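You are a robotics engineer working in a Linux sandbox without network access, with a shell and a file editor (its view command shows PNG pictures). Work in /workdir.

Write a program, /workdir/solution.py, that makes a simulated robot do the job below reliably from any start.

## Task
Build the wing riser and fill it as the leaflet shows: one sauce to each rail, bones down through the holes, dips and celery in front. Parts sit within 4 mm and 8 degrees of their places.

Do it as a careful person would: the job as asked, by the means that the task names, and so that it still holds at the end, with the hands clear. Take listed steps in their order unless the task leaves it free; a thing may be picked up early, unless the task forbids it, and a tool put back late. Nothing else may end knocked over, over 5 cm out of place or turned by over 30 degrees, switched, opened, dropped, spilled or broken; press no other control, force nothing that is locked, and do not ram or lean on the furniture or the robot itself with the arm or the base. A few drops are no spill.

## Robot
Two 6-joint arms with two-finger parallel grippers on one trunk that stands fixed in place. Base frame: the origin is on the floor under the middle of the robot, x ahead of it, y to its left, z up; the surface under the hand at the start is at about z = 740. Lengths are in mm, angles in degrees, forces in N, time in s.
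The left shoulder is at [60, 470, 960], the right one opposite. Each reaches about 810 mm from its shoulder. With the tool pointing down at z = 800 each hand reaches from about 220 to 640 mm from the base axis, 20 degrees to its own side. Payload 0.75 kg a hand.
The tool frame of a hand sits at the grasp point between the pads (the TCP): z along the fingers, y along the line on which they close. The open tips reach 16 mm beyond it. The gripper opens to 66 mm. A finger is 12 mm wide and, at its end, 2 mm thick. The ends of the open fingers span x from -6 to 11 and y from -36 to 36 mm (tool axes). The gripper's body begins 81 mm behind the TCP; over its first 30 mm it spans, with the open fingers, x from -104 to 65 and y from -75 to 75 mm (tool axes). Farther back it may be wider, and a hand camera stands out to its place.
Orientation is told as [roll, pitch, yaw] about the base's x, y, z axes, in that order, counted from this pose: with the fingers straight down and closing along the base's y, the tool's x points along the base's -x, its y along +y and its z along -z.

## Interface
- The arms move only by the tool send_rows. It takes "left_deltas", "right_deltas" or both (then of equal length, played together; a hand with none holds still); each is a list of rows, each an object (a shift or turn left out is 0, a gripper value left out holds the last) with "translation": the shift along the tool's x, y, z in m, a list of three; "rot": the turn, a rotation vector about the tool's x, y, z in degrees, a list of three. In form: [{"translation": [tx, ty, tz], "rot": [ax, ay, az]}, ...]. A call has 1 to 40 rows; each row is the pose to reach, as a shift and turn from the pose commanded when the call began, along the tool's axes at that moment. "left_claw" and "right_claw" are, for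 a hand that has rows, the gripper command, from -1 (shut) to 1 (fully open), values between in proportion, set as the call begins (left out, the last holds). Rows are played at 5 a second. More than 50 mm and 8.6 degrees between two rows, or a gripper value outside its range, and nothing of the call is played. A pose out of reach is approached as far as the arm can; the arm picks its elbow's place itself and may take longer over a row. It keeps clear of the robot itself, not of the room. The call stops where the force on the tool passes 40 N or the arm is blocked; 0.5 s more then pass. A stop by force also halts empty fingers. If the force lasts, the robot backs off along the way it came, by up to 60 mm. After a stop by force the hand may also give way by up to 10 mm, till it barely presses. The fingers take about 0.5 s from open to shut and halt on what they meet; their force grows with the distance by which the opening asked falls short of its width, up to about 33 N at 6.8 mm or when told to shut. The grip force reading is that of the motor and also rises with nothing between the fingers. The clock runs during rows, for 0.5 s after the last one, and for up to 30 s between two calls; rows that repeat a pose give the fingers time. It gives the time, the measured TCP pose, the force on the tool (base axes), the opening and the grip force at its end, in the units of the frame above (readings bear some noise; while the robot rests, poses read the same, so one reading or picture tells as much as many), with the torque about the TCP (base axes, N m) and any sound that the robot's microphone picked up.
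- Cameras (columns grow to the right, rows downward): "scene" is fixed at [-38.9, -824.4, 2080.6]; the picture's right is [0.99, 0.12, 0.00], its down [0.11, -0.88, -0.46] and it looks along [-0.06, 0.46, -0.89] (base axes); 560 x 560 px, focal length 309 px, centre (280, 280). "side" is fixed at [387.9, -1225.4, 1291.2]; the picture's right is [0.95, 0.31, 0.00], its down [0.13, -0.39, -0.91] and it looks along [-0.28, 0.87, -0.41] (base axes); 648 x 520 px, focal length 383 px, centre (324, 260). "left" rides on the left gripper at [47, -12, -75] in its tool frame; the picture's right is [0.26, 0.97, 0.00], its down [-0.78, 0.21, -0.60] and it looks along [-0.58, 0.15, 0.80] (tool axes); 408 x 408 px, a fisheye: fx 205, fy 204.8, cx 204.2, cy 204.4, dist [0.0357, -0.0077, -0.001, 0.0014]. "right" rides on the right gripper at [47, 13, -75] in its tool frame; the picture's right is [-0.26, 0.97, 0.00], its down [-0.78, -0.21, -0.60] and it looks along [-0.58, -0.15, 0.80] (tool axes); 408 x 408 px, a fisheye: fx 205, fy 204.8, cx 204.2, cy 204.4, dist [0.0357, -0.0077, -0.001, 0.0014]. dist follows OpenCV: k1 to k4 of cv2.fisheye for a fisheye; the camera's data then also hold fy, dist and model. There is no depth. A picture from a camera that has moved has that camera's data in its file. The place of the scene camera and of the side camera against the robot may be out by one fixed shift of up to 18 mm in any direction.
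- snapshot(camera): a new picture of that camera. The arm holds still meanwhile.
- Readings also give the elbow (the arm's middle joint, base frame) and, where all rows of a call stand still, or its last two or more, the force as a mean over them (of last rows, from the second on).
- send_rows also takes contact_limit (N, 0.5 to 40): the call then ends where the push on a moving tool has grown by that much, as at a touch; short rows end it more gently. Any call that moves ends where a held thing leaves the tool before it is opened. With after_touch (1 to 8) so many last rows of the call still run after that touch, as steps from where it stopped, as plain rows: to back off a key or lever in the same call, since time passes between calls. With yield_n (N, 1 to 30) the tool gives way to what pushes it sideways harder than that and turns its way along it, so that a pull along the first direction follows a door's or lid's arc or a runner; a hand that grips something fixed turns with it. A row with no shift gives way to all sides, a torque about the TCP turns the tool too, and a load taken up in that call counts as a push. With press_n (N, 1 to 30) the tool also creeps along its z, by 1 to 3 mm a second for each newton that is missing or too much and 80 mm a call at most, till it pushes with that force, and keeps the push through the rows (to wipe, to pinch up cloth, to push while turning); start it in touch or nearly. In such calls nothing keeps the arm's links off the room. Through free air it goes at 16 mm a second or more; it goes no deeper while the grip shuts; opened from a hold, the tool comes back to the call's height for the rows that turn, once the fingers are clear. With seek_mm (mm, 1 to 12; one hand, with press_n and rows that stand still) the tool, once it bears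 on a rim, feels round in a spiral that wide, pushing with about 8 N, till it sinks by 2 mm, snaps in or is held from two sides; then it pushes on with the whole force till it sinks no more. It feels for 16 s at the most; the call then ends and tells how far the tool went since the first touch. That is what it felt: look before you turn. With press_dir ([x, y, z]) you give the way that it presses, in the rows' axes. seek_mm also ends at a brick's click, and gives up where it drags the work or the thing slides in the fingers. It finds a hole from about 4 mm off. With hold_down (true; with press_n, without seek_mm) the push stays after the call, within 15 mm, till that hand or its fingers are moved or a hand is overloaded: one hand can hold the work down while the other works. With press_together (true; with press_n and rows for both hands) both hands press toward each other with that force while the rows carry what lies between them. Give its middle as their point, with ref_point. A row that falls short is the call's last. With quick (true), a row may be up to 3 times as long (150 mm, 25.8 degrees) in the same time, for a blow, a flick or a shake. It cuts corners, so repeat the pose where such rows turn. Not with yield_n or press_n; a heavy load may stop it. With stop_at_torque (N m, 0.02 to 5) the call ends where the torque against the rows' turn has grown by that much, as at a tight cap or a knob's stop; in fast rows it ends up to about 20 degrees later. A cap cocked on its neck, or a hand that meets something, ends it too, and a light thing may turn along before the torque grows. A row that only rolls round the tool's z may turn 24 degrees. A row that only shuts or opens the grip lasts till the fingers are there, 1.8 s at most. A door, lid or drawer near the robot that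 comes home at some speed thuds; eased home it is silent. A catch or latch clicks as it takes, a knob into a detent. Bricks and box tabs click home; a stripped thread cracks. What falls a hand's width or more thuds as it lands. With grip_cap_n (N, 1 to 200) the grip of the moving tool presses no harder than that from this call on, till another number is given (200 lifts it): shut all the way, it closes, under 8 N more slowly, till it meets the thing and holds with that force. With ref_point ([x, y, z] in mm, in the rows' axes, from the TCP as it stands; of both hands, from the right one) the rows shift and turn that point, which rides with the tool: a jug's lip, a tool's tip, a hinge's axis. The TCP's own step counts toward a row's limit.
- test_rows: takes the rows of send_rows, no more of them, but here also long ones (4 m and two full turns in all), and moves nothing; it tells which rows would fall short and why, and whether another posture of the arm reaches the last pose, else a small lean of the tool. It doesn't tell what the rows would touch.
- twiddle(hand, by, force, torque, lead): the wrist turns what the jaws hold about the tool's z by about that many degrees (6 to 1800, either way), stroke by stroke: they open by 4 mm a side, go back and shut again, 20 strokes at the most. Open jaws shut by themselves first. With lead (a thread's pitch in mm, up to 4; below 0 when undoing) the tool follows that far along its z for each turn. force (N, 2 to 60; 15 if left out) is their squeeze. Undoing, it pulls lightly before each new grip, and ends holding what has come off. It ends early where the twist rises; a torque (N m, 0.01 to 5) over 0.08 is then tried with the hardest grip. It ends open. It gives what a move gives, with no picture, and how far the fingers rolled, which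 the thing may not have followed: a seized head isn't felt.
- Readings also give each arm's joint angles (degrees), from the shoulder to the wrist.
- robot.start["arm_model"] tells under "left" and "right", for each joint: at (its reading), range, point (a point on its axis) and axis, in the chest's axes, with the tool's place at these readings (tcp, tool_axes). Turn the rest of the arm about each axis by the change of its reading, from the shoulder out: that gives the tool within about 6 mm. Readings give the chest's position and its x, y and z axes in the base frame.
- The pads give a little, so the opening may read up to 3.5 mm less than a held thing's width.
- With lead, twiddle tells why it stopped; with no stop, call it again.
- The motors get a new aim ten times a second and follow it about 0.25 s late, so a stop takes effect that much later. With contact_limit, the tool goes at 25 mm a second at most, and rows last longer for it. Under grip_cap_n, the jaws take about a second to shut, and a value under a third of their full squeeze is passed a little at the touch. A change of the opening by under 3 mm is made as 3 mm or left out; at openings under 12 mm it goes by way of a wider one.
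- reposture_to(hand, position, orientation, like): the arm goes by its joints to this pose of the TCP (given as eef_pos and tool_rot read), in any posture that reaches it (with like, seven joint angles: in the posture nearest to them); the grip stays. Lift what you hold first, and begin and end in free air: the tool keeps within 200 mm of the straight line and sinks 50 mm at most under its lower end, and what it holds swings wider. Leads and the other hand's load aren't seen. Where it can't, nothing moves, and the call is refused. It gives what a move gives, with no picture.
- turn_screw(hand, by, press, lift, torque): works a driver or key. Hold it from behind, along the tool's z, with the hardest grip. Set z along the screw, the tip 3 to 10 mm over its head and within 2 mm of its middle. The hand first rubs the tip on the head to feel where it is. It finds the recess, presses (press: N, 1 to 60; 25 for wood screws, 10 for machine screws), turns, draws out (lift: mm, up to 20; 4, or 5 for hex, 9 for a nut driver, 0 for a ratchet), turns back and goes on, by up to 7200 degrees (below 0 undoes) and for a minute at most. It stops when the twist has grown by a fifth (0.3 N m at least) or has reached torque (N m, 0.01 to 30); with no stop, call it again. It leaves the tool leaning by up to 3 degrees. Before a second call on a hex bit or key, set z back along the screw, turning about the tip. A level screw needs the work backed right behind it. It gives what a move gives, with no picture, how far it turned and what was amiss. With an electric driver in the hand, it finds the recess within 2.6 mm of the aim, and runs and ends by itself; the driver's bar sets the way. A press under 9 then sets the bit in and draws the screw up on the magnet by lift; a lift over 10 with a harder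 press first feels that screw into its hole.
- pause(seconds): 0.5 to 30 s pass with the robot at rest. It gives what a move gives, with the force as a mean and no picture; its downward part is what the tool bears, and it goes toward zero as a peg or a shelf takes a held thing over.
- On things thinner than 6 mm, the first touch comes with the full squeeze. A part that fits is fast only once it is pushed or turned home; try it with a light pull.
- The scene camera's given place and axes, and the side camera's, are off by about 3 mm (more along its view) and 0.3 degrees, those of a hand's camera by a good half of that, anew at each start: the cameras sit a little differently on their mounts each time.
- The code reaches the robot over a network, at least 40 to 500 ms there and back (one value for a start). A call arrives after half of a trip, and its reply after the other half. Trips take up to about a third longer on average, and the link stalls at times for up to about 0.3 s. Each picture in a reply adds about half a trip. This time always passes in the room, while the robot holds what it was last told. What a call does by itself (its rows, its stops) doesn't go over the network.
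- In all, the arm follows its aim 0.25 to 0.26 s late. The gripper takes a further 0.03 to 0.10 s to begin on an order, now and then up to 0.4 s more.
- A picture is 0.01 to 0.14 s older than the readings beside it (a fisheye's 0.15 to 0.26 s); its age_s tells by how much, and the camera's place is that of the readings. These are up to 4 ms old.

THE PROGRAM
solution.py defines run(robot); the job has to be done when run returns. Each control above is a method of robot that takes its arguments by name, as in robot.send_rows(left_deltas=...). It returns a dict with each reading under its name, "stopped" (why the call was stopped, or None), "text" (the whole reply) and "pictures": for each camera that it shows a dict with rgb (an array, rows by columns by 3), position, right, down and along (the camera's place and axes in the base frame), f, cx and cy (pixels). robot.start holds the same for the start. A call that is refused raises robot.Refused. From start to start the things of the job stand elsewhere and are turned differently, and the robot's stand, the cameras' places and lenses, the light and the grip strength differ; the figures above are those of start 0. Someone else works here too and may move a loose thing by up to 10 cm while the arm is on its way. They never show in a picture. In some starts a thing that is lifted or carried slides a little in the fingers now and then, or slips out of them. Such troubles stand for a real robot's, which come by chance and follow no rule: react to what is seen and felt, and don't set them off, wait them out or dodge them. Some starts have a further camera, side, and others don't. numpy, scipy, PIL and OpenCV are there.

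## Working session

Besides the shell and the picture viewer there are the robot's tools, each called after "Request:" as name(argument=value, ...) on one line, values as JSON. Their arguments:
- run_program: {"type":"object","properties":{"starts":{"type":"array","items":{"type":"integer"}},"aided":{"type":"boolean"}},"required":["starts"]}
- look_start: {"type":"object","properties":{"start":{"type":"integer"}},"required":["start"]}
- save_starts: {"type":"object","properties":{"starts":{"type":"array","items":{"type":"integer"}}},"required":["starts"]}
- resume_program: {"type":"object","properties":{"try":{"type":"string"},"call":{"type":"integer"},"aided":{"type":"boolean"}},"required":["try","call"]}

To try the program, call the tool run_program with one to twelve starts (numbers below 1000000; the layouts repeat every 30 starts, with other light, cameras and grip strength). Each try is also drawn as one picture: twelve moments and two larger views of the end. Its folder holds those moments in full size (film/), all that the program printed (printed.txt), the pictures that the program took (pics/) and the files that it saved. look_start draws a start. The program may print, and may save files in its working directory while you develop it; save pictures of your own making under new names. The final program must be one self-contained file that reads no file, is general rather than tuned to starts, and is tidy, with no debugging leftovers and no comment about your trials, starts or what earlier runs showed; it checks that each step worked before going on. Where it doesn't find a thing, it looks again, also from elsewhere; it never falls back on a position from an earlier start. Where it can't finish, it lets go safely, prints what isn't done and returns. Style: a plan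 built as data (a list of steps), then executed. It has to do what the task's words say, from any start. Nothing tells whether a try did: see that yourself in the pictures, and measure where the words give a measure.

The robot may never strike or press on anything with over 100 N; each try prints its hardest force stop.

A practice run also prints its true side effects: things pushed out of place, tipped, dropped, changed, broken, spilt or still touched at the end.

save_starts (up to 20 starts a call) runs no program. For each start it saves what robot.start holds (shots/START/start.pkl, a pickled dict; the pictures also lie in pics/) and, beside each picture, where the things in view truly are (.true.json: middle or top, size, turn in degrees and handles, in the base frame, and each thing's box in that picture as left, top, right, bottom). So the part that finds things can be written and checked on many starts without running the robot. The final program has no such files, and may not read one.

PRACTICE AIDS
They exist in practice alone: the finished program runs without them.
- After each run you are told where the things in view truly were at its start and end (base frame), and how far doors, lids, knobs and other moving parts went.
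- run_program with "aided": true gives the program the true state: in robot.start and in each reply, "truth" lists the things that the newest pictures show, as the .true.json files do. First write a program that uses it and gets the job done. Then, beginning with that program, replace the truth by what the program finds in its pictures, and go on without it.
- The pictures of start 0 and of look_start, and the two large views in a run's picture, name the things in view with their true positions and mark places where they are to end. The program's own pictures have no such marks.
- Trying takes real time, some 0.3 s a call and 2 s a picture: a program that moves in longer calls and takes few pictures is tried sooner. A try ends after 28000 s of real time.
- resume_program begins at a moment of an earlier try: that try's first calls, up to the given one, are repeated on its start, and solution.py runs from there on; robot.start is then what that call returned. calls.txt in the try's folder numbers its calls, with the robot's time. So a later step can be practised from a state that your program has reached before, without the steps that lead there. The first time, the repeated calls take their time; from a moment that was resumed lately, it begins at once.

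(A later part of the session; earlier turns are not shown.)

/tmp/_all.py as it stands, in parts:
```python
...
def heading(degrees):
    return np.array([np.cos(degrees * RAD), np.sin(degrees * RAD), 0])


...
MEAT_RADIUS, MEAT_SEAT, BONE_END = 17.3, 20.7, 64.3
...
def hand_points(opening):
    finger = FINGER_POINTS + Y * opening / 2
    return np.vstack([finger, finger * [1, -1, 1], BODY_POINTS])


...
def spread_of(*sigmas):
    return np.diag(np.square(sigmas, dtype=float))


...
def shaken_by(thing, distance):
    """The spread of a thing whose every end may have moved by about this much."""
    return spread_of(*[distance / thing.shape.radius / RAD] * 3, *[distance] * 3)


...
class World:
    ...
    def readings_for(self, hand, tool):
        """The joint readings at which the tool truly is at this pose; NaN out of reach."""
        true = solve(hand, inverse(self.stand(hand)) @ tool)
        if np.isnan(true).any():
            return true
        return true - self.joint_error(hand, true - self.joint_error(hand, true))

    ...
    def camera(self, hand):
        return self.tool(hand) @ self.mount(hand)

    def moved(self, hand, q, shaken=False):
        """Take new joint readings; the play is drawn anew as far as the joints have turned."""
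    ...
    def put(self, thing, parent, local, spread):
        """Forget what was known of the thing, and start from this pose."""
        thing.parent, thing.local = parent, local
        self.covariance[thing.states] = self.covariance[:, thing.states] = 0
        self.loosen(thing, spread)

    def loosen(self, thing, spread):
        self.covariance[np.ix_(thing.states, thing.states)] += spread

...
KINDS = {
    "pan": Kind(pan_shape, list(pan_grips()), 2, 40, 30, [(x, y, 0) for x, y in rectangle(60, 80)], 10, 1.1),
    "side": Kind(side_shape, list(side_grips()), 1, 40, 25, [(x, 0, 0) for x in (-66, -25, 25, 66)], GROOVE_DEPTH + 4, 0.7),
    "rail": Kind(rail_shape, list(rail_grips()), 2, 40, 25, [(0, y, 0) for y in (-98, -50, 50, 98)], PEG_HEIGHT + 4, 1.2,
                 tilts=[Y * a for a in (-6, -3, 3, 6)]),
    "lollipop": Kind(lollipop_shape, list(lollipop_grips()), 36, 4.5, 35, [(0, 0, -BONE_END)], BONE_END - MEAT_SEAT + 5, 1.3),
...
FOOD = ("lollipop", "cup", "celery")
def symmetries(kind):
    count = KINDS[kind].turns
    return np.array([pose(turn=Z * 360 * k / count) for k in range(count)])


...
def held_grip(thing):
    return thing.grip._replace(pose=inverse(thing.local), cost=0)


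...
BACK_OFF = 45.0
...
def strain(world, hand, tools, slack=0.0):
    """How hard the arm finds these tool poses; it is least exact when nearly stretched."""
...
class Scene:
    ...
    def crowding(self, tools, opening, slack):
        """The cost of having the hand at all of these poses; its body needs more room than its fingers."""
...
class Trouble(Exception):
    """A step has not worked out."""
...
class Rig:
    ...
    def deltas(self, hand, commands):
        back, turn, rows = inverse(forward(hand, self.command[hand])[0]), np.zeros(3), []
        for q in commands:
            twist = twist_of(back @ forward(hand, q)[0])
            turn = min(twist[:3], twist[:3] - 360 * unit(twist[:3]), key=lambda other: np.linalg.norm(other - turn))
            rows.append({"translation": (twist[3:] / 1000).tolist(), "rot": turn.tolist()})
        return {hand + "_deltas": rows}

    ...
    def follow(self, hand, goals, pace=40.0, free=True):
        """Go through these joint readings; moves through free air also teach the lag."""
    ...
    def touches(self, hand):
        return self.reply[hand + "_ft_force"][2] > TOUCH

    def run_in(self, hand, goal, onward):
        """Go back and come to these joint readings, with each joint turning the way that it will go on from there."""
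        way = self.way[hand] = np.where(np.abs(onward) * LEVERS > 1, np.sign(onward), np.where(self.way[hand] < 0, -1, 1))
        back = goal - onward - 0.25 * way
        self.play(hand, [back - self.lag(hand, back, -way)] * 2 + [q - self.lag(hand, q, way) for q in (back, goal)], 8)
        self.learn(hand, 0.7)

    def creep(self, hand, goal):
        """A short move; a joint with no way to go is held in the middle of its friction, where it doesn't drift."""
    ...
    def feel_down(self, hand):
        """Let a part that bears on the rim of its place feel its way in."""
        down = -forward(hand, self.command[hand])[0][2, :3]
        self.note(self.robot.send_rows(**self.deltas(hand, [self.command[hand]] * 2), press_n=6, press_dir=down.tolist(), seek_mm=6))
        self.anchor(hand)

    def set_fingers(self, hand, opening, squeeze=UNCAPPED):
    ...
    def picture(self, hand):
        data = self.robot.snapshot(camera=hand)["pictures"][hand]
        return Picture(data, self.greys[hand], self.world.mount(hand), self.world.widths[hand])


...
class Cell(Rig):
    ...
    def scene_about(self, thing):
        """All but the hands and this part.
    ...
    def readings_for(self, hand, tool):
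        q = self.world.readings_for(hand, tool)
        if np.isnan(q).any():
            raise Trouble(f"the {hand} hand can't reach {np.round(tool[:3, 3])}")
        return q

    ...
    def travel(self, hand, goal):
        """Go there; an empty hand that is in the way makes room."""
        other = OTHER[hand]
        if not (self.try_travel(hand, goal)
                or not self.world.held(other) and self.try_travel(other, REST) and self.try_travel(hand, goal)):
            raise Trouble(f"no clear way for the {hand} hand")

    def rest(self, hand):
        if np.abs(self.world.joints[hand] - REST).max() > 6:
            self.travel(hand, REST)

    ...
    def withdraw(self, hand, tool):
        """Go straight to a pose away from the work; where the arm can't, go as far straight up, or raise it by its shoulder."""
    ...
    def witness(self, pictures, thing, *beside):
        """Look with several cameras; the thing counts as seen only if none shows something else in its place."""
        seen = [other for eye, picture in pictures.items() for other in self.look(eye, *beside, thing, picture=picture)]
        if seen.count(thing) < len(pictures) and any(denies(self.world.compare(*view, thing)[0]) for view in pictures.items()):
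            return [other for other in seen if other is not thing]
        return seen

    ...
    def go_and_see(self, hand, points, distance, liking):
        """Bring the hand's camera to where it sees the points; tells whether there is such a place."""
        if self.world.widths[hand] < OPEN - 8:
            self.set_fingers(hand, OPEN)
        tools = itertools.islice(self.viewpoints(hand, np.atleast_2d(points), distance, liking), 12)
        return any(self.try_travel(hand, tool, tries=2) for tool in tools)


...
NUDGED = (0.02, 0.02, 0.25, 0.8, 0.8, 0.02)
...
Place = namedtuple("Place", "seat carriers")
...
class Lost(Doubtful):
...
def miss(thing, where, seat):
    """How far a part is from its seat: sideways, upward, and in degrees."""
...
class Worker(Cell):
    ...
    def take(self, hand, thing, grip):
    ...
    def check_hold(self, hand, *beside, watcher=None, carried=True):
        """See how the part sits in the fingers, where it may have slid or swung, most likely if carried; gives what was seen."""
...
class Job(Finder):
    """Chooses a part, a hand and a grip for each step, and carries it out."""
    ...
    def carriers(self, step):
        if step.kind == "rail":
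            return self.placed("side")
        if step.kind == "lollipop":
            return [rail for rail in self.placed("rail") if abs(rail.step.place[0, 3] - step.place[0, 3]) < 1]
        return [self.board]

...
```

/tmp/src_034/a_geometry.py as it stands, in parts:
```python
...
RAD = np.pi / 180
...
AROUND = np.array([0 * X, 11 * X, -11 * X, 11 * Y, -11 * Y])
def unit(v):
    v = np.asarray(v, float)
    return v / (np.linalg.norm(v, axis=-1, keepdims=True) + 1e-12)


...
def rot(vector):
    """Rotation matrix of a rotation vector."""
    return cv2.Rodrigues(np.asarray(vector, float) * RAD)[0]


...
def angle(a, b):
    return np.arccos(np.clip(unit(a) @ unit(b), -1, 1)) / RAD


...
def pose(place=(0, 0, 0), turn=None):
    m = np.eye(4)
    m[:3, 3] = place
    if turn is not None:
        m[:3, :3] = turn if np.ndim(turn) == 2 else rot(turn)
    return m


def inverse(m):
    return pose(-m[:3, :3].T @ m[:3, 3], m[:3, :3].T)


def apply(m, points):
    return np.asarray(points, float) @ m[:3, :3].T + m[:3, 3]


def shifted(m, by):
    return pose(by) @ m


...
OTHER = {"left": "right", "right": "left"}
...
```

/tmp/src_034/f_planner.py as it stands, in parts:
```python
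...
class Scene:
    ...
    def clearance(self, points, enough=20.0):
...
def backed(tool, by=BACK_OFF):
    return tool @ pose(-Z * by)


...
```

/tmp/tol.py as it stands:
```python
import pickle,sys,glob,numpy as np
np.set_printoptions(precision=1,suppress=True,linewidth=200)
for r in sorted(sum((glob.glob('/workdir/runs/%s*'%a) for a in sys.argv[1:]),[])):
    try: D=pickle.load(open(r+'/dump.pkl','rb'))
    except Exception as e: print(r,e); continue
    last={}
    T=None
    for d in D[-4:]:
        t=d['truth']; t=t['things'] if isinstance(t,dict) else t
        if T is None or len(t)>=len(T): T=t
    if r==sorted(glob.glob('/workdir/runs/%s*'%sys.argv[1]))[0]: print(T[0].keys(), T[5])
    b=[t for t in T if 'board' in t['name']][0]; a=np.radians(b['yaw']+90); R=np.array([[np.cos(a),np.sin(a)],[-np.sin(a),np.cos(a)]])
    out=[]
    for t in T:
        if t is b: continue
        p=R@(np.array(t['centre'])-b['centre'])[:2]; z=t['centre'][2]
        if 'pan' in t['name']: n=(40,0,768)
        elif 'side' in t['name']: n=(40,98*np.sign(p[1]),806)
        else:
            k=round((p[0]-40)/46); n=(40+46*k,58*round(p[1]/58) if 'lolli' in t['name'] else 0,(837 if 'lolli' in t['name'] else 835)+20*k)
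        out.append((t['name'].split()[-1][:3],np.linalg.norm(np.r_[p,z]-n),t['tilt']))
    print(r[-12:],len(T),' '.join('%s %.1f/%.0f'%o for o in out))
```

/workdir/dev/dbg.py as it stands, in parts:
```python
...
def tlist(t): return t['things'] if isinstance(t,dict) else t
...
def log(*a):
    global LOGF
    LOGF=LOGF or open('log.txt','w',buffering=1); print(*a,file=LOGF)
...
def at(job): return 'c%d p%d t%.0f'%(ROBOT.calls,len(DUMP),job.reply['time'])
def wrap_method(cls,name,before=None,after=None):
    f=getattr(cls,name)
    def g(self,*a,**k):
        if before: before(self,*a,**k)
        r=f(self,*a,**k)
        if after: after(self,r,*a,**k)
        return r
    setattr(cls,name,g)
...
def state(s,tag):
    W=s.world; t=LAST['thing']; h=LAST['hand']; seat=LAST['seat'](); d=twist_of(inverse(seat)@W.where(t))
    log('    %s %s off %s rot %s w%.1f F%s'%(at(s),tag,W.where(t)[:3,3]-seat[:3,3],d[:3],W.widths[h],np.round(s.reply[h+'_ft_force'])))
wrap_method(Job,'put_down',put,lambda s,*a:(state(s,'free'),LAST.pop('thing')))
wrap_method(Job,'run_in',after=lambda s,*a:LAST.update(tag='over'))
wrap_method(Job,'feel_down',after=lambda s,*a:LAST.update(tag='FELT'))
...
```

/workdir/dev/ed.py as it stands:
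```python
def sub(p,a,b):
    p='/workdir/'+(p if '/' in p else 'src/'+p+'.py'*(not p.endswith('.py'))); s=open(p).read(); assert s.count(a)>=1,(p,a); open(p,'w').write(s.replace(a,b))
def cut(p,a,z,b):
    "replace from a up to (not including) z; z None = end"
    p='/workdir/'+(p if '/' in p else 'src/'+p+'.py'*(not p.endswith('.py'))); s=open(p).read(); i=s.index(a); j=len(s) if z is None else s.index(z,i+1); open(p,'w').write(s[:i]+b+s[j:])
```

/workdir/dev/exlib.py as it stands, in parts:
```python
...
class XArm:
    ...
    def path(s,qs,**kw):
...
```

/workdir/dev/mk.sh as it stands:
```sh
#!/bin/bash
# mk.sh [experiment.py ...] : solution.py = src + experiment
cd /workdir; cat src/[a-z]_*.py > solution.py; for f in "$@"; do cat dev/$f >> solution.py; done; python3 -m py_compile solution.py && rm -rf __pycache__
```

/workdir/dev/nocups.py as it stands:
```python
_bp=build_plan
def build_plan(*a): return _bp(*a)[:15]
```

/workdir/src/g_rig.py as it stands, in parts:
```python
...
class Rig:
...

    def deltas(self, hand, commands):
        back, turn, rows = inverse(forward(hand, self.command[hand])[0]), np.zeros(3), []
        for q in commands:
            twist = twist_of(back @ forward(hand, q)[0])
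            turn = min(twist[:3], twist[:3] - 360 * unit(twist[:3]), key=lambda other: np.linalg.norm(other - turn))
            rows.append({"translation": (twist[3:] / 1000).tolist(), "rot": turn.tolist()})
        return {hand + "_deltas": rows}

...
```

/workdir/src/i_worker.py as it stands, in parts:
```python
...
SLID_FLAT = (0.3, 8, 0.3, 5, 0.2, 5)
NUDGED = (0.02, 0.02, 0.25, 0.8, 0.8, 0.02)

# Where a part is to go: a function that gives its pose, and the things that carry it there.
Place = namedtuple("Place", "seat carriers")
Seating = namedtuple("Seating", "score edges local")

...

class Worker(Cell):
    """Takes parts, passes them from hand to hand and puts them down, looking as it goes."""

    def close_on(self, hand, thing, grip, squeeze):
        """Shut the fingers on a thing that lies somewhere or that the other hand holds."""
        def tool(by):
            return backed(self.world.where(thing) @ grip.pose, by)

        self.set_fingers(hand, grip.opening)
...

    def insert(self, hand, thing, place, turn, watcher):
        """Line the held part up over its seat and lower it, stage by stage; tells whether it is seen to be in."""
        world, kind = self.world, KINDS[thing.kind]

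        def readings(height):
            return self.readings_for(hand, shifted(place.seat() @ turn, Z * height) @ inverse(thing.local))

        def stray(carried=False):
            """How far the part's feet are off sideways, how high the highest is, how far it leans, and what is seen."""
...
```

```bash
cd /workdir; cp -r src /tmp/src_037; cat > /tmp/e1.py <<'EOF'
import sys; sys.path.insert(0,'/workdir/dev')
from ed import *
sub('g_rig','''    def deltas(self, hand, commands):
        back,''','''    def deltas(self, hand, commands):
        """The rows for these joint commands, as far as they stay well short of a full turn of the tool."""
        back,''')
sub('g_rig','''            rows.append({"translation"''','''            if np.linalg.norm(turn) > 290:
                break
            rows.append({"translation"''')
cut('i_worker','    def insert(self',None,'''    def readings_over(self, errand, height):
        """The joint readings at which the held part is so high over its seat."""
        hand, thing, place, turn, _ = errand
        return self.readings_for(hand, shifted(place.seat() @ turn, Z * height) @ inverse(thing.local))

    def stray(self, errand, carried=False):
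        """How far the held part's feet are off sideways, how high the highest is, how far it leans, and what is seen."""
        hand, thing, place, turn, watcher = errand
        seen = self.check_hold(hand, *place.carriers, watcher=watcher, carried=carried)
        where, seat, feet = self.world.where(thing), place.seat() @ turn, KINDS[thing.kind].feet
        off = apply(where, feet) - apply(seat, feet)
        return np.hypot(off[:, 0], off[:, 1]).max(), off[:, 2].max(), angle(where[:3, 2], seat[:3, 2]), seen

    def shake(self, errand, hard):
        """Allow for what a touch of the held part may have moved."""
        world = self.world
        world.moved(errand.hand, world.joints[errand.hand], shaken=hard)
        world.loosen(self.board, spread_of(*NUDGED))
        for other in world.things:
            if other.step:
                world.loosen(other, shaken_by(other, 0.25 if KINDS[errand.thing.kind].entry > 12 else 0.1))

    def insert(self, errand):
        """Line the held part up over its seat and lower it, stage by stage; tells whether it is seen to be in."""
        hand, thing, place, _, _ = errand
        kind, readings = KINDS[thing.kind], functools.partial(self.readings_over, errand)
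        sideways, height, tilt, seen = self.stray(errand, carried=True)
        if place.carriers and not set(place.carriers) & set(seen):
            raise Lost(place.carriers[0])
        for k in range(8):
            if tilt > 18:
                raise Trouble(f"the {thing} has swung in the fingers")
            self.run_in(hand, readings(kind.entry + 3 * (k == 0)), readings(kind.entry) - readings(kind.entry + 10))
            if self.touches(hand):
                raise Trouble(f"the {thing} touches something over its place")
            sideways, height, tilt, seen = self.stray(errand)
            level = -2.5 < height - kind.drop < 3.5 if kind.drop else height < kind.entry + 6
            if thing in seen and sideways < kind.play * (1 + k / 12) and level and tilt < 2:
                break
        if thing not in seen or sideways > 3.5:
            raise Trouble(f"the {thing} can't be lined up")
        if kind.drop:
            return level and sideways < 2.2

        above = self.world.tool(hand)
        for aim in [*np.arange(kind.entry - 10, 3, -11), *[-2.5] * (not goes_through_hole(errand))]:
            self.creep(hand, readings(aim))
            self.shake(errand, aim < 0)
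            sideways, height, tilt, _ = self.stray(errand)
            depth = max(kind.entry - 15 - aim, 0)
            highest = max(aim + (3.3 + depth / 6 if thing.kind in FOOD else 5.5), min(kind.entry / 3, 6))
            if sideways > 3.5 + depth / 10 or height > highest or tilt > 5 + depth / 7:
                break
        else:
            if thing.kind != "pan":
                return True
        if thing.kind == "pan" and sideways < 6 and tilt < 5:
            # A pan that has caught on a rib slides off it when it is drawn to the middle.
            for _ in range(3):
                if sideways < 1.6 and height < 2.6:
                    break
                self.follow(hand, [readings(-1)], pace=4, free=False)
                self.shake(errand, True)
                sideways, height, tilt, _ = self.stray(errand)
            if sideways < 2.8 and height < 3.3:
                return True
        elif thing.kind not in FOOD and place.carriers and sideways < 5 and tilt < 5:
            self.feel_down(hand)
            for _ in range(2):
                self.shake(errand, True)
                sideways, height, tilt, _ = self.stray(errand)
            if sideways < 3.5 and height < 3:
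                return True
        self.withdraw(hand, shifted(above, Z * 10))
        return False

    def seat_meat(self, errand, straight_down=True):
        """Meat that is let go on the rim of its hole rolls in askew, so it hovers till it is over the middle."""
        hand, thing, place, _, _ = errand
        down = False
        for k in range(14):
            sideways, height, _ = miss(thing, self.world.where(thing), place.seat())
            if down and (sideways + height < 1.8 + k / 20 or height < 0.8):
                return
            down = not down and sideways < 0.8 + k / 20 and (k > 0 or straight_down)
            self.creep(hand, self.readings_over(errand, -1.5 if down else HOVER))
            self.shake(errand, down)
            self.stray(errand)

    def straighten_meat(self, errand, grip):
        """Take meat that leans in its hole again and stand it upright; its bone is hidden, but its middle tells the lean."""
        hand, thing, place, turn, _ = errand
        world = self.world
        rolled = (world.where(thing) - place.seat())[:3, 3]
        self.take(hand, thing, grip)
        self.stray(errand)
        middle = world.where(thing)[:3, 3]
        lean = np.cross(Z, rolled / MEAT_ROLL + (middle - place.seat()[:3, 3] - rolled) / MEAT_SEAT) / RAD
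        thing.local = inverse(world.tool(hand)) @ pose(middle, rot(lean) @ (place.seat() @ turn)[:3, :3])
        self.seat_meat(errand, straight_down=False)

    def roomy_opening(self, hand, grip):
        """A wider opening than the grip's own, as far as that doesn't bring the fingers close to something else."""
        scene, tool = self.scene(hand), self.world.tool(hand)
        rooms = {extra: scene.clearance(apply(tool, hand_points(grip.opening + extra)), 6) for extra in (0, 3, 6)}
        return grip.opening + max(extra for extra, room in rooms.items() if room > rooms[0] - 0.5)

    def release(self, errand):
        """Let go of a part that is in its seat and draw back; tells whether it is still seen there."""
        hand, thing, place, turn, watcher = errand
        world, carrier = self.world, self.board if place.carriers else None
        self.set_fingers(hand, self.roomy_opening(hand, thing.grip) if goes_through_hole(errand) else thing.grip.opening)
        settled = place.seat() @ min(symmetries(thing.kind), key=lambda other: np.abs(other - turn)[:3, :3].sum())
        world.put(thing, carrier, inverse(world.where(carrier)) @ settled, shaken_by(thing, 1.3))
        self.withdraw(hand, backed(world.tool(hand)))
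        return thing in self.witness({eye: self.picture(eye) for eye in (hand, watcher) if eye}, thing, *place.carriers)

    def put_down(self, hand, thing, place, turn):
        """Bring the held part over its seat, with the other hand's camera looking on, and let go once it is in."""
        world, kind, seat = self.world, KINDS[thing.kind], place.seat()
        self.travel(hand, shifted(seat @ turn, Z * (kind.entry + 14)) @ inverse(thing.local))
        own, low = unit(seat[:3, 3] - world.camera(hand)[:3, 3]), 3 * (kind.turns > 2)
        sights = (apply(seat, kind.feet)[:, None] + AROUND + Z * (kind.entry - 2)).reshape(-1, 3)
        watching = self.go_and_see(OTHER[hand], sights, 190, lambda ways: -3 * (ways @ own) ** 2 - low * ways[:, 2] ** 2)
        errand = Errand(hand, thing, place, turn, OTHER[hand] if watching else None)
        if not any(self.insert(errand) for _ in range(4)):
            raise Trouble(f"the {thing} doesn't go into its place")
        if goes_through_hole(errand):
            self.seat_meat(errand)
        grip, seen = held_grip(thing), self.release(errand)
        for most in (1.5, 1.6, 1.8) if goes_through_hole(errand) else ():
            if seen and most < miss(thing, world.where(thing), place.seat())[0] < 6:
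                self.straighten_meat(errand, grip)
                seen = self.release(errand)
        self.rest(OTHER[hand])
        if not seen:
            raise Lost(thing)

''')
sub('i_worker','''Seating = namedtuple''','''# A hand's task of putting a part in a place, turned so against it, while the other hand may watch.
Errand = namedtuple("Errand", "hand thing place turn watcher")
Seating = namedtuple''')
sub('i_worker','''NUDGED = (0.02, 0.02, 0.25, 0.8, 0.8, 0.02)
''','''NUDGED = (0.02, 0.02, 0.25, 0.8, 0.8, 0.02)
# Meat is lined up at HOVER over its seat; in its hole it rolls about a point MEAT_ROLL under its middle.
HOVER, MEAT_ROLL = 3.5, 13.0
''')
sub('i_worker','''class Worker(Cell):''','''def goes_through_hole(errand):
    return errand.thing.kind == "lollipop" and bool(errand.place.carriers)


class Worker(Cell):''')
EOF
python3 /tmp/e1.py; sed -n 1,157p src/a_geometry.py | grep -n -A8 -E "^def (pose|rot|turned|shifted|backed)"; grep -n -A32 "^def clear_routes" src/f_planner.py
```

```text
33:def rot(vector):
34-    """Rotation matrix of a rotation vector."""
35-    return cv2.Rodrigues(np.asarray(vector, float) * RAD)[0]
36-
37-
38:def rotvec(matrix):
39-    return Rotation.from_matrix(matrix).as_rotvec() / RAD
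40-
41-
42-def angle(a, b):
43-    return np.arccos(np.clip(unit(a) @ unit(b), -1, 1)) / RAD
44-
45-
46-def wrap(degrees):
--
50:def pose(place=(0, 0, 0), turn=None):
51-    m = np.eye(4)
52-    m[:3, 3] = place
53-    if turn is not None:
54-        m[:3, :3] = turn if np.ndim(turn) == 2 else rot(turn)
55-    return m
56-
57-
58-def inverse(m):
--
66:def shifted(m, by):
67-    return pose(by) @ m
68-
69-
70:def turned(m, vector, about):
71-    r = rot(vector)
72-    return pose(about - r @ about, r) @ m
73-
74-
75-def small_pose(twist):
76-    """Pose of a twist: a rotation vector, then a shift."""
77-    return pose(twist[3:], twist[:3])
78-
256:def clear_routes(world, hand, goal, scene):
257-    """Routes to these joint readings that are clear, and then those that are nearly so."""
258-    load, start, nearly = world.held(hand), world.joints[hand], []
259-    level = level_routes(world, hand, start, goal) if load and load.kind in CARRIED_LEVEL else ()
260-    for route in itertools.chain(level, joint_routes(start, goal)):
261-        lack = route_clearance(world, hand, route, scene)
262-        if lack <= 0:
263-            yield route[1:]
264-        elif lack < 8:
265-            nearly.append((lack, route[1:]))
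266-    yield from (route for _, route in sorted(nearly, key=lambda entry: entry[0]))
267-
268-
```

```bash
cd /workdir; sed -n 1,135p src/f_planner.py
```

```text
# ---------------------------------------------------------------- reach and clearance

BACK_OFF = 45.0
REST = np.array([0, -5, 95, 0, 70, 0.0])
MEETING_PLACES = np.array([(x, y, z) for x in (380, 440, 490) for y in (0, -70, 70) for z in (930, 1000)], float)
# Nearer than this, a part that slips may miss the counter.
OVER_COUNTER = 440.0


def pressure(value, easy, limit, slack=0.0):
    """0 up to the easy value, rising to 1 at the limit, infinite beyond it and its slack."""
    share = (value - easy) / (limit - easy)
    return np.where(share <= 1 + slack, np.maximum(share, 0) ** 2, np.inf)


def strain(world, hand, tools, slack=0.0):
    """How hard the arm finds these tool poses; it is least exact when nearly stretched."""
    true = solve(hand, inverse(world.stand(hand)) @ tools)
    q = true - world.errors[hand][OFFSET]
    least = np.minimum(q, true)
    return 6 * pressure(least[..., 2], 42, 25, slack) + sum(pressure(*bound, slack) for bound in [
        (q[..., 1], 60, 68.5), (q[..., 2], 140, 160), (least[..., 4], 28, 10), (q[..., 4], 105, 120),
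        (np.abs(q[..., 3]), 120, 165), (np.abs(q[..., 5]), 140, 165)])


class Scene:
    """What a hand has to keep clear of: bodies, the counter, and the leaflet behind them."""

    def __init__(self, bodies, back=np.inf, floor=TABLE):
        self.bodies = [(shape, inverse(where), apply(where, shape.middle)) for shape, where in bodies]
        self.back, self.floor = back, floor

    def clearance(self, points, enough=20.0):
        least = min(enough, points[:, 2].min() - self.floor, (self.back + 0.2 * (points[:, 2] - TABLE) - points[:, 0]).min())
        low, high = points.min(0), points.max(0)
        for shape, back, middle in self.bodies:
            if np.linalg.norm(middle - np.clip(middle, low, high)) < shape.radius + least:
                local = apply(back, points)
                room = max(least, 0)
                near = local[((local > shape.low - room) & (local < shape.high + room)).all(1)]
                if len(near):
                    least = min(least, shape.distance(near).min())
        return least

    def crowding(self, tools, opening, slack):
        """The cost of having the hand at all of these poses; its body needs more room than its fingers."""
        points = hand_points(opening)
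        body = points[:, 2] < -35
        fingers = pressure(self.clearance(np.vstack([apply(tool, points[~body]) for tool in tools]), 5), 5, 0.5, 3 * slack)
        if np.isinf(fingers):
            return np.inf
        return fingers + 2 * pressure(self.clearance(np.vstack([apply(tool, points[body]) for tool in tools]), 14), 14, 4, slack)


def backed(tool, by=BACK_OFF):
    return tool @ pose(-Z * by)


class Site:
    """The ways for a hand to hold a part at one pose, and to rise from there with it.

    Reach is judged for all ways at once, clearance only for those that come into question.
    A grip that the hand has already is given some slack; one like those that have missed costs more.
    """

    def __init__(self, world, hand, thing, where, rise, scene, tilts=(), held=False):
        self.hand, self.rise, self.slack = hand, rise, 0.2 * held
        self.grips = [held_grip(thing)] if held else KINDS[thing.kind].grips
        leaning = [(shifted(turned(turn, tilt, thing.shape.middle), Z * share * KINDS[thing.kind].drop / 2), share)
                   for turn in symmetries(thing.kind) for tilt in (0 * Z, *tilts) for share in [np.abs(tilt).max() / np.max([1, *np.ravel(tilts)])]]
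        self.turns, extra = map(np.array, zip(*leaning))
        self.tools = where @ self.turns[:, None] @ np.array([grip.pose for grip in self.grips])
        self.costs = np.maximum.reduce([strain(world, hand, tools, self.slack) for tools in
                                        (self.tools, pose(Z * rise) @ self.tools, backed(self.tools))]) + 2 * extra[:, None]
        self.costs[(self.tools[..., 2, :3] @ BODY_OUTLINE.T).min(-1) + self.tools[..., 2, 3] < scene.floor + 4] = np.inf
        for missed in thing.misses:
            self.costs += 3 * np.exp(-np.square((self.tools - where @ missed)[..., :3, 2:] * [4, 0.04]).sum((-2, -1)))
        self.checked = np.zeros(self.costs.shape, bool)
        self.scene, self.own = scene, Scene([(thing.shape, np.eye(4))], floor=-np.inf)

    def settle(self, g):
        """Check the most promising way for grip g; tells whether it had been checked already."""
        turn = self.costs[:, g].argmin()
        if self.checked[turn, g]:
            return True
        self.checked[turn, g] = True
        tool, grip = self.tools[turn, g], self.grips[g]
        opening, steps = grip.opening, (0, BACK_OFF / 2, BACK_OFF)
        if not self.slack and self.own.clearance(np.vstack([apply(backed(grip.pose, by), hand_points(opening)) for by in steps]), 5) < 0.5:
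            self.costs[:, g] = np.inf
        else:
            self.costs[turn, g] += (self.scene.crowding([backed(tool, by) for by in steps] + [shifted(tool, Z * self.rise)], opening, self.slack)
                                    + pressure(self.scene.clearance(apply(tool, hand_points(grip.width)), 3), 3, 0.5, 4 * self.slack))
        return False

    def cost(self, g):
        while np.isfinite(self.costs[:, g].min()) and not self.settle(g):
            pass
        return self.costs[:, g].min() + self.grips[g].cost

    def turn(self, g):
        """The turn of the part, of those that leave it the same, that suits grip g best."""
        return self.turns[self.costs[:, g].argmin()]

    def grip(self, g):
        return self.grips[g]._replace(pose=self.turn(g) @ self.grips[g].pose)

    def totals(self):
        return self.costs.min(0) + [grip.cost / 2 for grip in self.grips]


class Hold(Site):
    """The one way in which a hand has a part already."""

    def __init__(self, thing):
        self.hand, self.grips, self.turns = thing.parent, [held_grip(thing)], np.eye(4)[None]
        self.costs, self.checked = np.zeros((1, 1)), np.ones((1, 1), bool)


class Midair(Site):
    """All the ways in which a hand could have a part, wherever it is."""

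    def __init__(self, hand, thing):
        self.hand, self.grips = hand, KINDS[thing.kind].grips
        self.costs, self.checked = np.zeros((1, len(self.grips))), np.ones((1, len(self.grips)), bool)


def choose_grip(*sites):
    """The cost and the index of the best grip that serves all these sites."""
    while True:
        totals = sum(site.totals() for site in sites)
        g = totals.argmin()
        if np.isinf(totals[g]) or all(site.settle(g) for site in sites):
            return totals[g], g
```

```bash
cd /workdir; cat > /tmp/e2.py <<'EOF'
import sys; sys.path.insert(0,'/workdir/dev')
from ed import *
cut('i_worker','    def straighten_meat','    def roomy_opening','''    def straighten_meat(self, errand, grip):
        """Take meat that leans in its hole again and stand it upright; tells whether there is room for that.

        Its bone is hidden by now, but the way that its middle has gone from over the hole tells the lean.
        """
        hand, thing, place, turn, _ = errand
        world, scene = self.world, self.scene_about(thing)

        def offset():
            return (world.where(thing) - place.seat())[:3, 3]

        def leaning(by):
            return shifted(place.seat(), offset()) @ pose(turn=place.seat()[:3, :3].T @ by) @ turn

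        def cost(share):
            tools = np.array([backed(leaning(lean * part) @ grip.pose, by) for part in (share, share - 1) for by in (0, BACK_OFF)])
            return strain(world, hand, tools, 0.2).max() + scene.crowding(tools, grip.opening, 0.2)

        rolled = offset()
        lean = np.cross(Z, rolled) / MEAT_ROLL / RAD
        least, share = min((cost(share), share) for share in (0, 0.5, 1))
        if np.isinf(least):
            return False
        thing.local = inverse(world.where(thing.parent)) @ leaning(lean * share)
        self.take(hand, thing, grip)
        self.stray(errand)
        thing.local = inverse(world.tool(hand)) @ leaning(lean + np.cross(Z, offset() - rolled) / MEAT_SEAT / RAD)
        self.seat_meat(errand, straight_down=False)
        return True

''')
sub('i_worker','''            if seen and most < miss(thing, world.where(thing), place.seat())[0] < 6:
                self.straighten_meat(errand, grip)
                seen''','''            if seen and most < miss(thing, world.where(thing), place.seat())[0] < 6 and self.straighten_meat(errand, grip):
                seen''')
sub('dev/dbg.py','''wrap_method(Job,'run_in',''','''wrap_method(Job,'release',after=lambda s,r,e:goes_through_hole(e) and (state(s,'released'),log('      true',true_tilt(s,e.thing))))
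wrap_method(Job,'straighten_meat',lambda s,e,g:log('    %s STRAIGHTEN'%at(s)),lambda s,r,e,g:log('    straightened',r,true_tilt(s,e.thing)))
wrap_method(Job,'seat_meat',lambda s,e,**k:log('    seat meat, true',true_tilt(s,e.thing)))
def true_tilt(s,thing):
    c=s.world.where(thing)[:3,3]-22.8*Z
    T=[t for t in tlist(ROBOT.truth) if 'lolli' in t['name']] if ROBOT.truth else []
    return T and min(T,key=lambda t:np.linalg.norm(t['centre']-c))['tilt']
wrap_method(Job,'run_in',''')
EOF
python3 /tmp/e2.py
cat > dev/askew.py <<'EOF'
_seat_meat=Job.seat_meat
RNG=np.random.default_rng(1)
def seat_meat(s,e,straight_down=True):
    if not straight_down: return _seat_meat(s,e,straight_down=False)
    off=heading(RNG.uniform(0,360))*2.6
    e2=e._replace(place=Place(lambda:shifted(e.place.seat(),off+Z*1.5),e.place.carriers))
    for h in (2,-1.5):
        s.creep(e.hand,s.readings_over(e2,h)); s.shake(e,h<0); s.stray(e)
Job.seat_meat=seat_meat
EOF
dev/mk.sh nocups.py askew.py dbg.py
```

```text
(no output)
```

Request:
run_program(starts=[226,301,302,303], aided=true)

```text
start 226: the program ran to its end; ended at 1321 s after 1043 calls; force stops 0; side effects: none; picture: runs/038_start226/film.png
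truly, at the start (base frame, mm): wing riser board middle [532.0, 116.0, 752.0], turned -90.0 degrees; drip pan middle [468.0, 370.0, 752.0], turned -91.0 degrees; stepped side middle [475.0, 529.0, 802.0], turned -91.0 degrees; stepped side middle [474.0, 485.0, 802.0], turned -91.0 degrees; wing rail middle [574.0, 415.0, 757.0], turned -91.0 degrees; buffalo chicken lollipop middle [550.0, -149.0, 760.0], turned -94.0 degrees; buffalo chicken lollipop middle [646.0, -216.0, 760.0], turned -94.0 degrees; buffalo chicken lollipop middle [454.0, -83.0, 760.0], turned -94.0 degrees; wing rail middle [630.0, 414.0, 757.0], turned -91.0 degrees; barbecue chicken lollipop middle [654.0, -96.0, 760.0], turned -94.0 degrees; barbecue chicken lollipop middle [450.0, -142.0, 760.0], turned -94.0 degrees; barbecue chicken lollipop middle [546.0, -209.0, 760.0], turned -94.0 degrees; wing rail middle [686.0, 413.0, 757.0], turned -91.0 degrees; lemon chicken lollipop middle [446.0, -202.0, 760.0], turned -94.0 degrees; lemon chicken lollipop middle [554.0, -89.0, 760.0], turned -94.0 degrees; lemon chicken lollipop middle [650.0, -156.0, 760.0], turned -94.0 degrees
truly, at the end (base frame, mm): wing riser board middle [531.0, 116.0, 752.0], turned -90.0 degrees; drip pan middle [572.0, 116.0, 768.0], turned 91.0 degrees; stepped side middle [571.0, 18.0, 806.0], turned -90.0 degrees; stepped side middle [571.0, 214.0, 806.0], turned -90.0 degrees; wing rail middle [524.0, 116.0, 815.0], turned -90.0 degrees; buffalo chicken lollipop middle [524.0, 116.0, 817.0], turned 178.0 degrees; buffalo chicken lollipop middle [524.0, 173.0, 817.0], turned -6.0 degrees; buffalo chicken lollipop middle [525.0, 57.0, 817.0], turned -71.0 degrees; wing rail middle [571.0, 116.0, 835.0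], turned -90.0 degrees; barbecue chicken lollipop middle [570.0, 173.0, 837.0], turned 157.0 degrees; barbecue chicken lollipop middle [572.0, 58.0, 837.0], turned -52.0 degrees; barbecue chicken lollipop middle [571.0, 117.0, 837.0], turned 4.0 degrees; wing rail middle [618.0, 115.0, 855.0], turned -90.0 degrees; lemon chicken lollipop middle [617.0, 57.0, 857.0], turned -57.0 degrees; lemon chicken lollipop middle [617.0, 115.0, 857.0], turned 129.0 degrees; lemon chicken lollipop middle [618.0, 173.0, 857.0], turned 106.0 degrees
The wing riser is built and filled.
c1043 p403 t1321 cpu218 []

start 301: the program ran to its end; ended at 1700 s after 1131 calls; force stops 0; side effects: none; picture: runs/038_start301/film.png
truly, at the start (base frame, mm): wing riser board middle [508.0, -35.0, 752.0], turned -89.0 degrees; drip pan middle [419.0, 222.0, 752.0], turned -90.0 degrees; stepped side middle [425.0, 381.0, 802.0], turned -90.0 degrees; stepped side middle [424.0, 337.0, 802.0], turned -90.0 degrees; wing rail middle [525.0, 268.0, 757.0], turned -90.0 degrees; buffalo chicken lollipop middle [508.0, -312.0, 760.0], turned -95.0 degrees; buffalo chicken lollipop middle [602.0, -380.0, 760.0], turned -95.0 degrees; buffalo chicken lollipop middle [414.0, -243.0, 760.0], turned -95.0 degrees; wing rail middle [581.0, 268.0, 757.0], turned -90.0 degrees; barbecue chicken lollipop middle [613.0, -261.0, 760.0], turned -95.0 degrees; barbecue chicken lollipop middle [408.0, -303.0, 760.0], turned -95.0 degrees; barbecue chicken lollipop middle [503.0, -371.0, 760.0], turned -95.0 degrees; wing rail middle [637.0, 267.0, 757.0], turned -90.0 degrees; lemon chicken lollipop middle [403.0, -362.0, 760.0], turned -95.0 degrees; lemon chicken lollipop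 middle [513.0, -252.0, 760.0], turned -95.0 degrees; lemon chicken lollipop middle [608.0, -320.0, 760.0], turned -95.0 degrees
truly, at the end (base frame, mm): wing riser board middle [508.0, -35.0, 752.0], turned -89.0 degrees; drip pan middle [548.0, -34.0, 768.0], turned 92.0 degrees; stepped side middle [547.0, 64.0, 806.0], turned -89.0 degrees; stepped side middle [550.0, -132.0, 806.0], turned -89.0 degrees; wing rail middle [503.0, -35.0, 815.0], turned -89.0 degrees; buffalo chicken lollipop middle [504.0, -36.0, 817.0], turned -88.0 degrees; buffalo chicken lollipop middle [502.0, 23.0, 817.0], turned 173.0 degrees; buffalo chicken lollipop middle [505.0, -94.0, 817.0], turned -95.0 degrees; wing rail middle [549.0, -34.0, 835.0], turned -89.0 degrees; barbecue chicken lollipop middle [548.0, 24.0, 837.0], turned 148.0 degrees; barbecue chicken lollipop middle [550.0, -91.0, 837.0], turned -86.0 degrees; barbecue chicken lollipop middle [550.0, -33.0, 837.0], turned -89.0 degrees; wing rail middle [596.0, -33.0, 855.0], turned -89.0 degrees; lemon chicken lollipop middle [597.0, -92.0, 857.0], turned -89.0 degrees; lemon chicken lollipop middle [596.0, -34.0, 857.0], turned -93.0 degrees; lemon chicken lollipop middle [596.0, 25.0, 857.0], turned -57.0 degrees
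The wing riser is built and filled.
c1131 p469 t1700 cpu189 ["5:the pan doesn't sit in its place"]

start 302: the program ran to its end; ended at 1350 s after 999 calls; force stops 0; side effects: none; picture: runs/038_start302/film.png
truly, at the start (base frame, mm): wing riser board middle [502.0, 53.0, 752.0], turned -91.0 degrees; drip pan middle [415.0, 318.0, 752.0], turned -90.0 degrees; stepped side middle [419.0, 477.0, 802.0], turned -90.0 degrees; stepped side middle [419.0, 433.0, 802.0], turned -90.0 degrees; wing rail middle [520.0, 365.0, 757.0], turned -90.0 degrees; buffalo chicken lollipop middle [496.0, -206.0, 760.0], turned -92.0 degrees; buffalo chicken lollipop middle [594.0, -269.0, 760.0], turned -92.0 degrees; buffalo chicken lollipop middle [398.0, -143.0, 760.0], turned -92.0 degrees; wing rail middle [576.0, 365.0, 757.0], turned -90.0 degrees; barbecue chicken lollipop middle [598.0, -149.0, 760.0], turned -92.0 degrees; barbecue chicken lollipop middle [396.0, -202.0, 760.0], turned -92.0 degrees; barbecue chicken lollipop middle [494.0, -265.0, 760.0], turned -92.0 degrees; wing rail middle [632.0, 365.0, 757.0], turned -90.0 degrees; lemon chicken lollipop middle [394.0, -262.0, 760.0], turned -92.0 degrees; lemon chicken lollipop middle [498.0, -145.0, 760.0], turned -92.0 degrees; lemon chicken lollipop middle [596.0, -209.0, 760.0], turned -92.0 degrees
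truly, at the end (base frame, mm): wing riser board middle [502.0, 53.0, 752.0], turned -91.0 degrees; drip pan middle [541.0, 53.0, 768.0], turned 90.0 degrees; stepped side middle [543.0, 151.0, 806.0], turned -91.0 degrees; stepped side middle [541.0, -45.0, 806.0], turned -91.0 degrees; wing rail middle [497.0, 53.0, 815.0], turned -91.0 degrees; buffalo chicken lollipop middle [497.0, 53.0, 817.0], turned -77.0 degrees; buffalo chicken lollipop middle [497.0, 110.0, 817.0], turned 177.0 degrees; buffalo chicken lollipop middle [497.0, -6.0, 817.0], turned -89.0 degrees; wing rail middle [542.0, 54.0, 835.0], turned -90.0 degrees; barbecue chicken lollipop middle [543.0, 112.0, 837.0], turned -2.0 degrees; barbecue chicken lollipop middle [542.0, -4.0, 837.0], turned -89.0 degrees; barbecue chicken lollipop middle [542.0, 54.0, 837.0], turned -80.0 degrees; wing rail middle [589.0, 52.0, 855.0], turned -91.0 degrees; lemon chicken lollipop middle [588.0, -6.0, 857.0], turned -81.0 degrees; lemon chicken lollipop middle [589.0, 52.0, 857.0], turned 132.0 degrees; lemon chicken lollipop middle [590.0, 110.0, 857.0], turned 105.0 degrees
The wing riser is built and filled.
c999 p405 t1350 cpu184 []

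start 303: the program ran to its end; ended at 1506 s after 1174 calls; force stops 0; side effects: none; picture: runs/038_start303/film.png
truly, at the start (base frame, mm): wing riser board middle [516.0, -4.0, 752.0], turned -90.0 degrees; drip pan middle [415.0, 268.0, 752.0], turned -90.0 degrees; stepped side middle [419.0, 427.0, 802.0], turned -90.0 degrees; stepped side middle [419.0, 383.0, 802.0], turned -90.0 degrees; wing rail middle [520.0, 315.0, 757.0], turned -90.0 degrees; buffalo chicken lollipop middle [505.0, -251.0, 760.0], turned -91.0 degrees; buffalo chicken lollipop middle [603.0, -313.0, 760.0], turned -91.0 degrees; buffalo chicken lollipop middle [406.0, -189.0, 760.0], turned -91.0 degrees; wing rail middle [576.0, 315.0, 757.0], turned -90.0 degrees; barbecue chicken lollipop middle [606.0, -193.0, 760.0], turned -91.0 degrees; barbecue chicken lollipop middle [404.0, -248.0, 760.0], turned -91.0 degrees; barbecue chicken lollipop middle [503.0, -311.0, 760.0], turned -91.0 degrees; wing rail middle [632.0, 315.0, 757.0], turned -90.0 degrees; lemon chicken lollipop middle [403.0, -308.0, 760.0], turned -91.0 degrees; lemon chicken lollipop middle [506.0, -191.0, 760.0], turned -91.0 degrees; lemon chicken lollipop middle [604.0, -253.0, 760.0], turned -91.0 degrees
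truly, at the end (base frame, mm): wing riser board middle [517.0, -4.0, 752.0], turned -90.0 degrees; drip pan middle [558.0, -4.0, 768.0], turned 90.0 degrees; stepped side middle [558.0, 94.0, 806.0], turned -90.0 degrees; stepped side middle [557.0, -102.0, 806.0], turned -90.0 degrees; wing rail middle [512.0, -4.0, 815.0], turned 90.0 degrees; buffalo chicken lollipop middle [514.0, -6.0, 817.0], turned -85.0 degrees; buffalo chicken lollipop middle [512.0, 53.0, 817.0], turned -36.0 degrees; buffalo chicken lollipop middle [512.0, -62.0, 817.0], turned -87.0 degrees; wing rail middle [558.0, -3.0, 835.0], turned -90.0 degrees; barbecue chicken lollipop middle [558.0, 55.0, 837.0], turned -13.0 degrees; barbecue chicken lollipop middle [557.0, -61.0, 837.0], turned -90.0 degrees; barbecue chicken lollipop middle [558.0, -4.0, 837.0], turned -89.0 degrees; wing rail middle [604.0, -4.0, 855.0], turned -90.0 degrees; lemon chicken lollipop middle [604.0, -62.0, 857.0], turned -88.0 degrees; lemon chicken lollipop middle [605.0, -4.0, 857.0], turned -91.0 degrees; lemon chicken lollipop middle [604.0, 53.0, 857.0], turned -14.0 degrees
The wing riser is built and filled.
c1174 p498 t1506 cpu193 []
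```

```bash
cd /workdir; python3 /tmp/tol.py 038 | tail -4; for r in runs/038*; do echo $r; grep -A1 -E "released|straightened" $r/log.txt | grep -v "^--" | grep -E "released|true|straightened" | sed -E 's/ +c[0-9]+ p[0-9]+ t[0-9]+//; s/ rot.*//' | tr -s ' ' | tr '\n' '|' | sed 's/released off/\nrel/g'; echo; done; grep -n -B12 -A6 "doesn't sit" runs/038_start301/log.txt
```

```text
038_start226 16 pan 1.0/0 sid 0.0/0 sid 0.0/0 rai 1.0/0 lol 1.0/2 lol 1.4/2 lol 1.0/4 rai 0.0/0 lol 1.4/5 lol 1.0/3 lol 1.0/5 rai 1.4/0 lol 1.0/6 lol 1.0/3 lol 1.4/4
038_start301 16 pan 0.3/0 sid 0.8/0 sid 0.4/0 rai 1.0/0 lol 2.2/3 lol 1.0/1 lol 2.2/2 rai 1.1/0 lol 1.1/1 lol 1.6/2 lol 2.4/4 rai 2.1/0 lol 2.1/3 lol 2.1/6 lol 3.1/6
038_start302 16 pan 1.2/0 sid 1.0/0 sid 1.0/0 rai 1.0/0 lol 1.0/3 lol 1.1/6 lol 2.3/3 rai 1.7/0 lol 1.7/4 lol 2.0/2 lol 1.7/3 rai 1.1/0 lol 1.1/1 lol 1.1/3 lol 1.1/1
038_start303 16 pan 1.0/0 sid 1.0/0 sid 0.0/0 rai 1.0/0 lol 3.6/13 lol 1.4/1 lol 1.0/2 rai 1.4/0 lol 1.4/3 lol 1.0/0 lol 1.0/3 rai 1.0/0 lol 1.0/2 lol 2.0/3 lol 1.4/2
runs/038_start226
 
rel [0.9 0. 0.1]| true 3| 
rel [-3.1 -0.8 -0.4]| true 12| straightened True 3| 
rel [-0. 0.2 -0.2]| true 3| 
rel [-1.2 0.3 -0.2]| true 4| 
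rel [-0.3 -0.1 -0.1]| true 2| 
rel [ 0.2 -0.3 -0.2]| true 4| 
rel [ 0.9 0.3 -0.7]| true 5| 
rel [-1.2 0.1 0.3]| true 4| 
rel [ 0. 0.3 -0.7]| true 2| 
rel [-1. -0.8 0.1]| true 2|
runs/038_start301
 
rel [-0.9 -0.2 -0.5]| true 2| 
rel [-1.2 0.3 -0.5]| true 6| 
rel [-1.9 0.2 -0. ]| true 4| straightened True 1| 
rel [-1.3 0.1 0.2]| true 1| 
rel [-2.5 0.3 -0.2]| true 12| straightened True 2| 
rel [-0.8 0.1 -0.3]| true 2| 
rel [-1.2 -2.7 0.2]| true 12| straightened True 1| 
rel [ 0.1 -0.9 0. ]| true 1| 
rel [-1.3 0.1 0.1]| true 1| 
rel [-0.8 -0.3 -0.1]| true 2| 
rel [ 1.7 -0. -0.2]| true 11| straightened True 1| 
rel [-2.3 -0.2 -1.8]| true 10| straightened True 1| 
rel [ 0.1 -0.1 -0. ]| true 1| 
rel [-0.6 -0.1 -0.3]| true 2|
runs/038_start302
 
rel [-0.4 1.1 -0.4]| true 3| 
rel [ 2.8 -2.5 1.5]| true 1| straightened True 0| 
rel [-1.3 -0.3 -0.5]| true 3| 
rel [-0.9 0.3 0. ]| true 2| 
rel [-2.2 -0.5 -0.3]| true 11| straightened True 2| 
rel [-0.6 0.2 -0.1]| true 2| 
rel [-0.3 -2.1 -0.8]| true 11| straightened True 3| 
rel [-0.5 0.1 0.2]| true 3| 
rel [-0.6 -0.4 -0.9]| true 3| 
rel [-0.9 -0.6 -0.6]| true 3| 
rel [ 0.2 -0.7 -1.2]| true 3| 
rel [-0.4 1.2 0.4]| true 6|
runs/038_start303
 
rel [-0.6 -2.5 -0.7]| true 11| straightened True 1| 
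rel [-0.4 0.1 -0.4]| true 1| 
rel [-3.4 -0.3 -1.2]| true 12| straightened True 4| 
rel [-0. 0.5 -0.5]| true 4| 
rel [-2.4 -0.1 -0.6]| true 11| straightened True 1| 
rel [-0.7 -0.3 -0.2]| true 2| 
rel [-2.8 0.2 -0.1]| true 11| straightened True 1| 
rel [-1. -0. -0.1]| true 3| 
rel [-0.8 -0.3 -0.7]| true 3| 
rel [-0.8 0.3 0.4]| true 0| 
rel [-1.2 -0. 0.3]| true 14| 
rel [-0.6 -0. -0.2]| true 1| 
rel [-0.5 -0. -0.2]| true 2|
4-#2 c68 p18 t110 cpu23 STEP 5 pan None
5-  c68 p18 t110 pick l cost 1.2 lean 30 at [62.5 -7.7 21.4] w3.0
6-    c78 p21 t125 took w2.6 f25.4 local [ 0.  -0.1 -0.  -0.4 -0.   0.3]
7-  #3 c81 p22 t127 put l cost 0.0 tilt 0
8-    c91 p26 t149 over w off [ 0.6  1.3 10.9] rot [ 0.2 -0.6  0.2] w2.6 F[ 1. -1.  0.]
9-    c94 p28 t153 over w off [1.  2.1 8. ] rot [-0.2 -0.4 -0. ] w2.6 F[ 1. -1. -1.]
10-    c97 p30 t158 over w off [-1.  -0.   8.9] rot [-0.4 -0.5 -0.1] w2.6 F[-1.  1. -1.]
11-    c100 p32 t162 DOWN w off [ 0.3 -1.9 -0.2] rot [ 0.6 -0.1 -0.5] w2.6 F[0. 0. 1.]
12-    c103 p34 t165 FELT w off [ 0.4 -1.6 -0.5] rot [ 1.  -0.1 -0.2] w2.6 F[ 2. -2. -1.]
13-    c106 p36 t168 FELT w off [ 0.3 -0.4 -0.3] rot [ 0.7 -0.1  0.1] w2.6 F[-5.  6.  0.]
14-    c111 p38 t174 caught up pan
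15-    c113 p38 t180 free off [ 3.6  3.1 -3. ] rot [ 1.   1.2 -0.5] w18.5 F[ 3. -2. -1.]
16:  #4 c113 p38 t180 TROUBLE the pan doesn't sit in its place
17-  #5 c127 p42 t199 searched 4s [('pan', [-1.0, -2.0, -178.0, 548.0, -28.0, 758.0])] missing []
18-#6 c129 p42 t208 cpu35 STEP 5 pan None
19-#7 c129 p42 t208 cpu35 STEP 6 side None
20-  c129 p42 t208 pick l cost 2.6 lean 36 at [39.5  0.  86.5] w9.0
21-    c139 p45 t221 took w8.6 f25.2 local [-0.   0.3 -0.   0.5  0.  -0.4]
22-  #8 c142 p46 t223 over cost 2.7 at [-15.7   0.   63.5]
```

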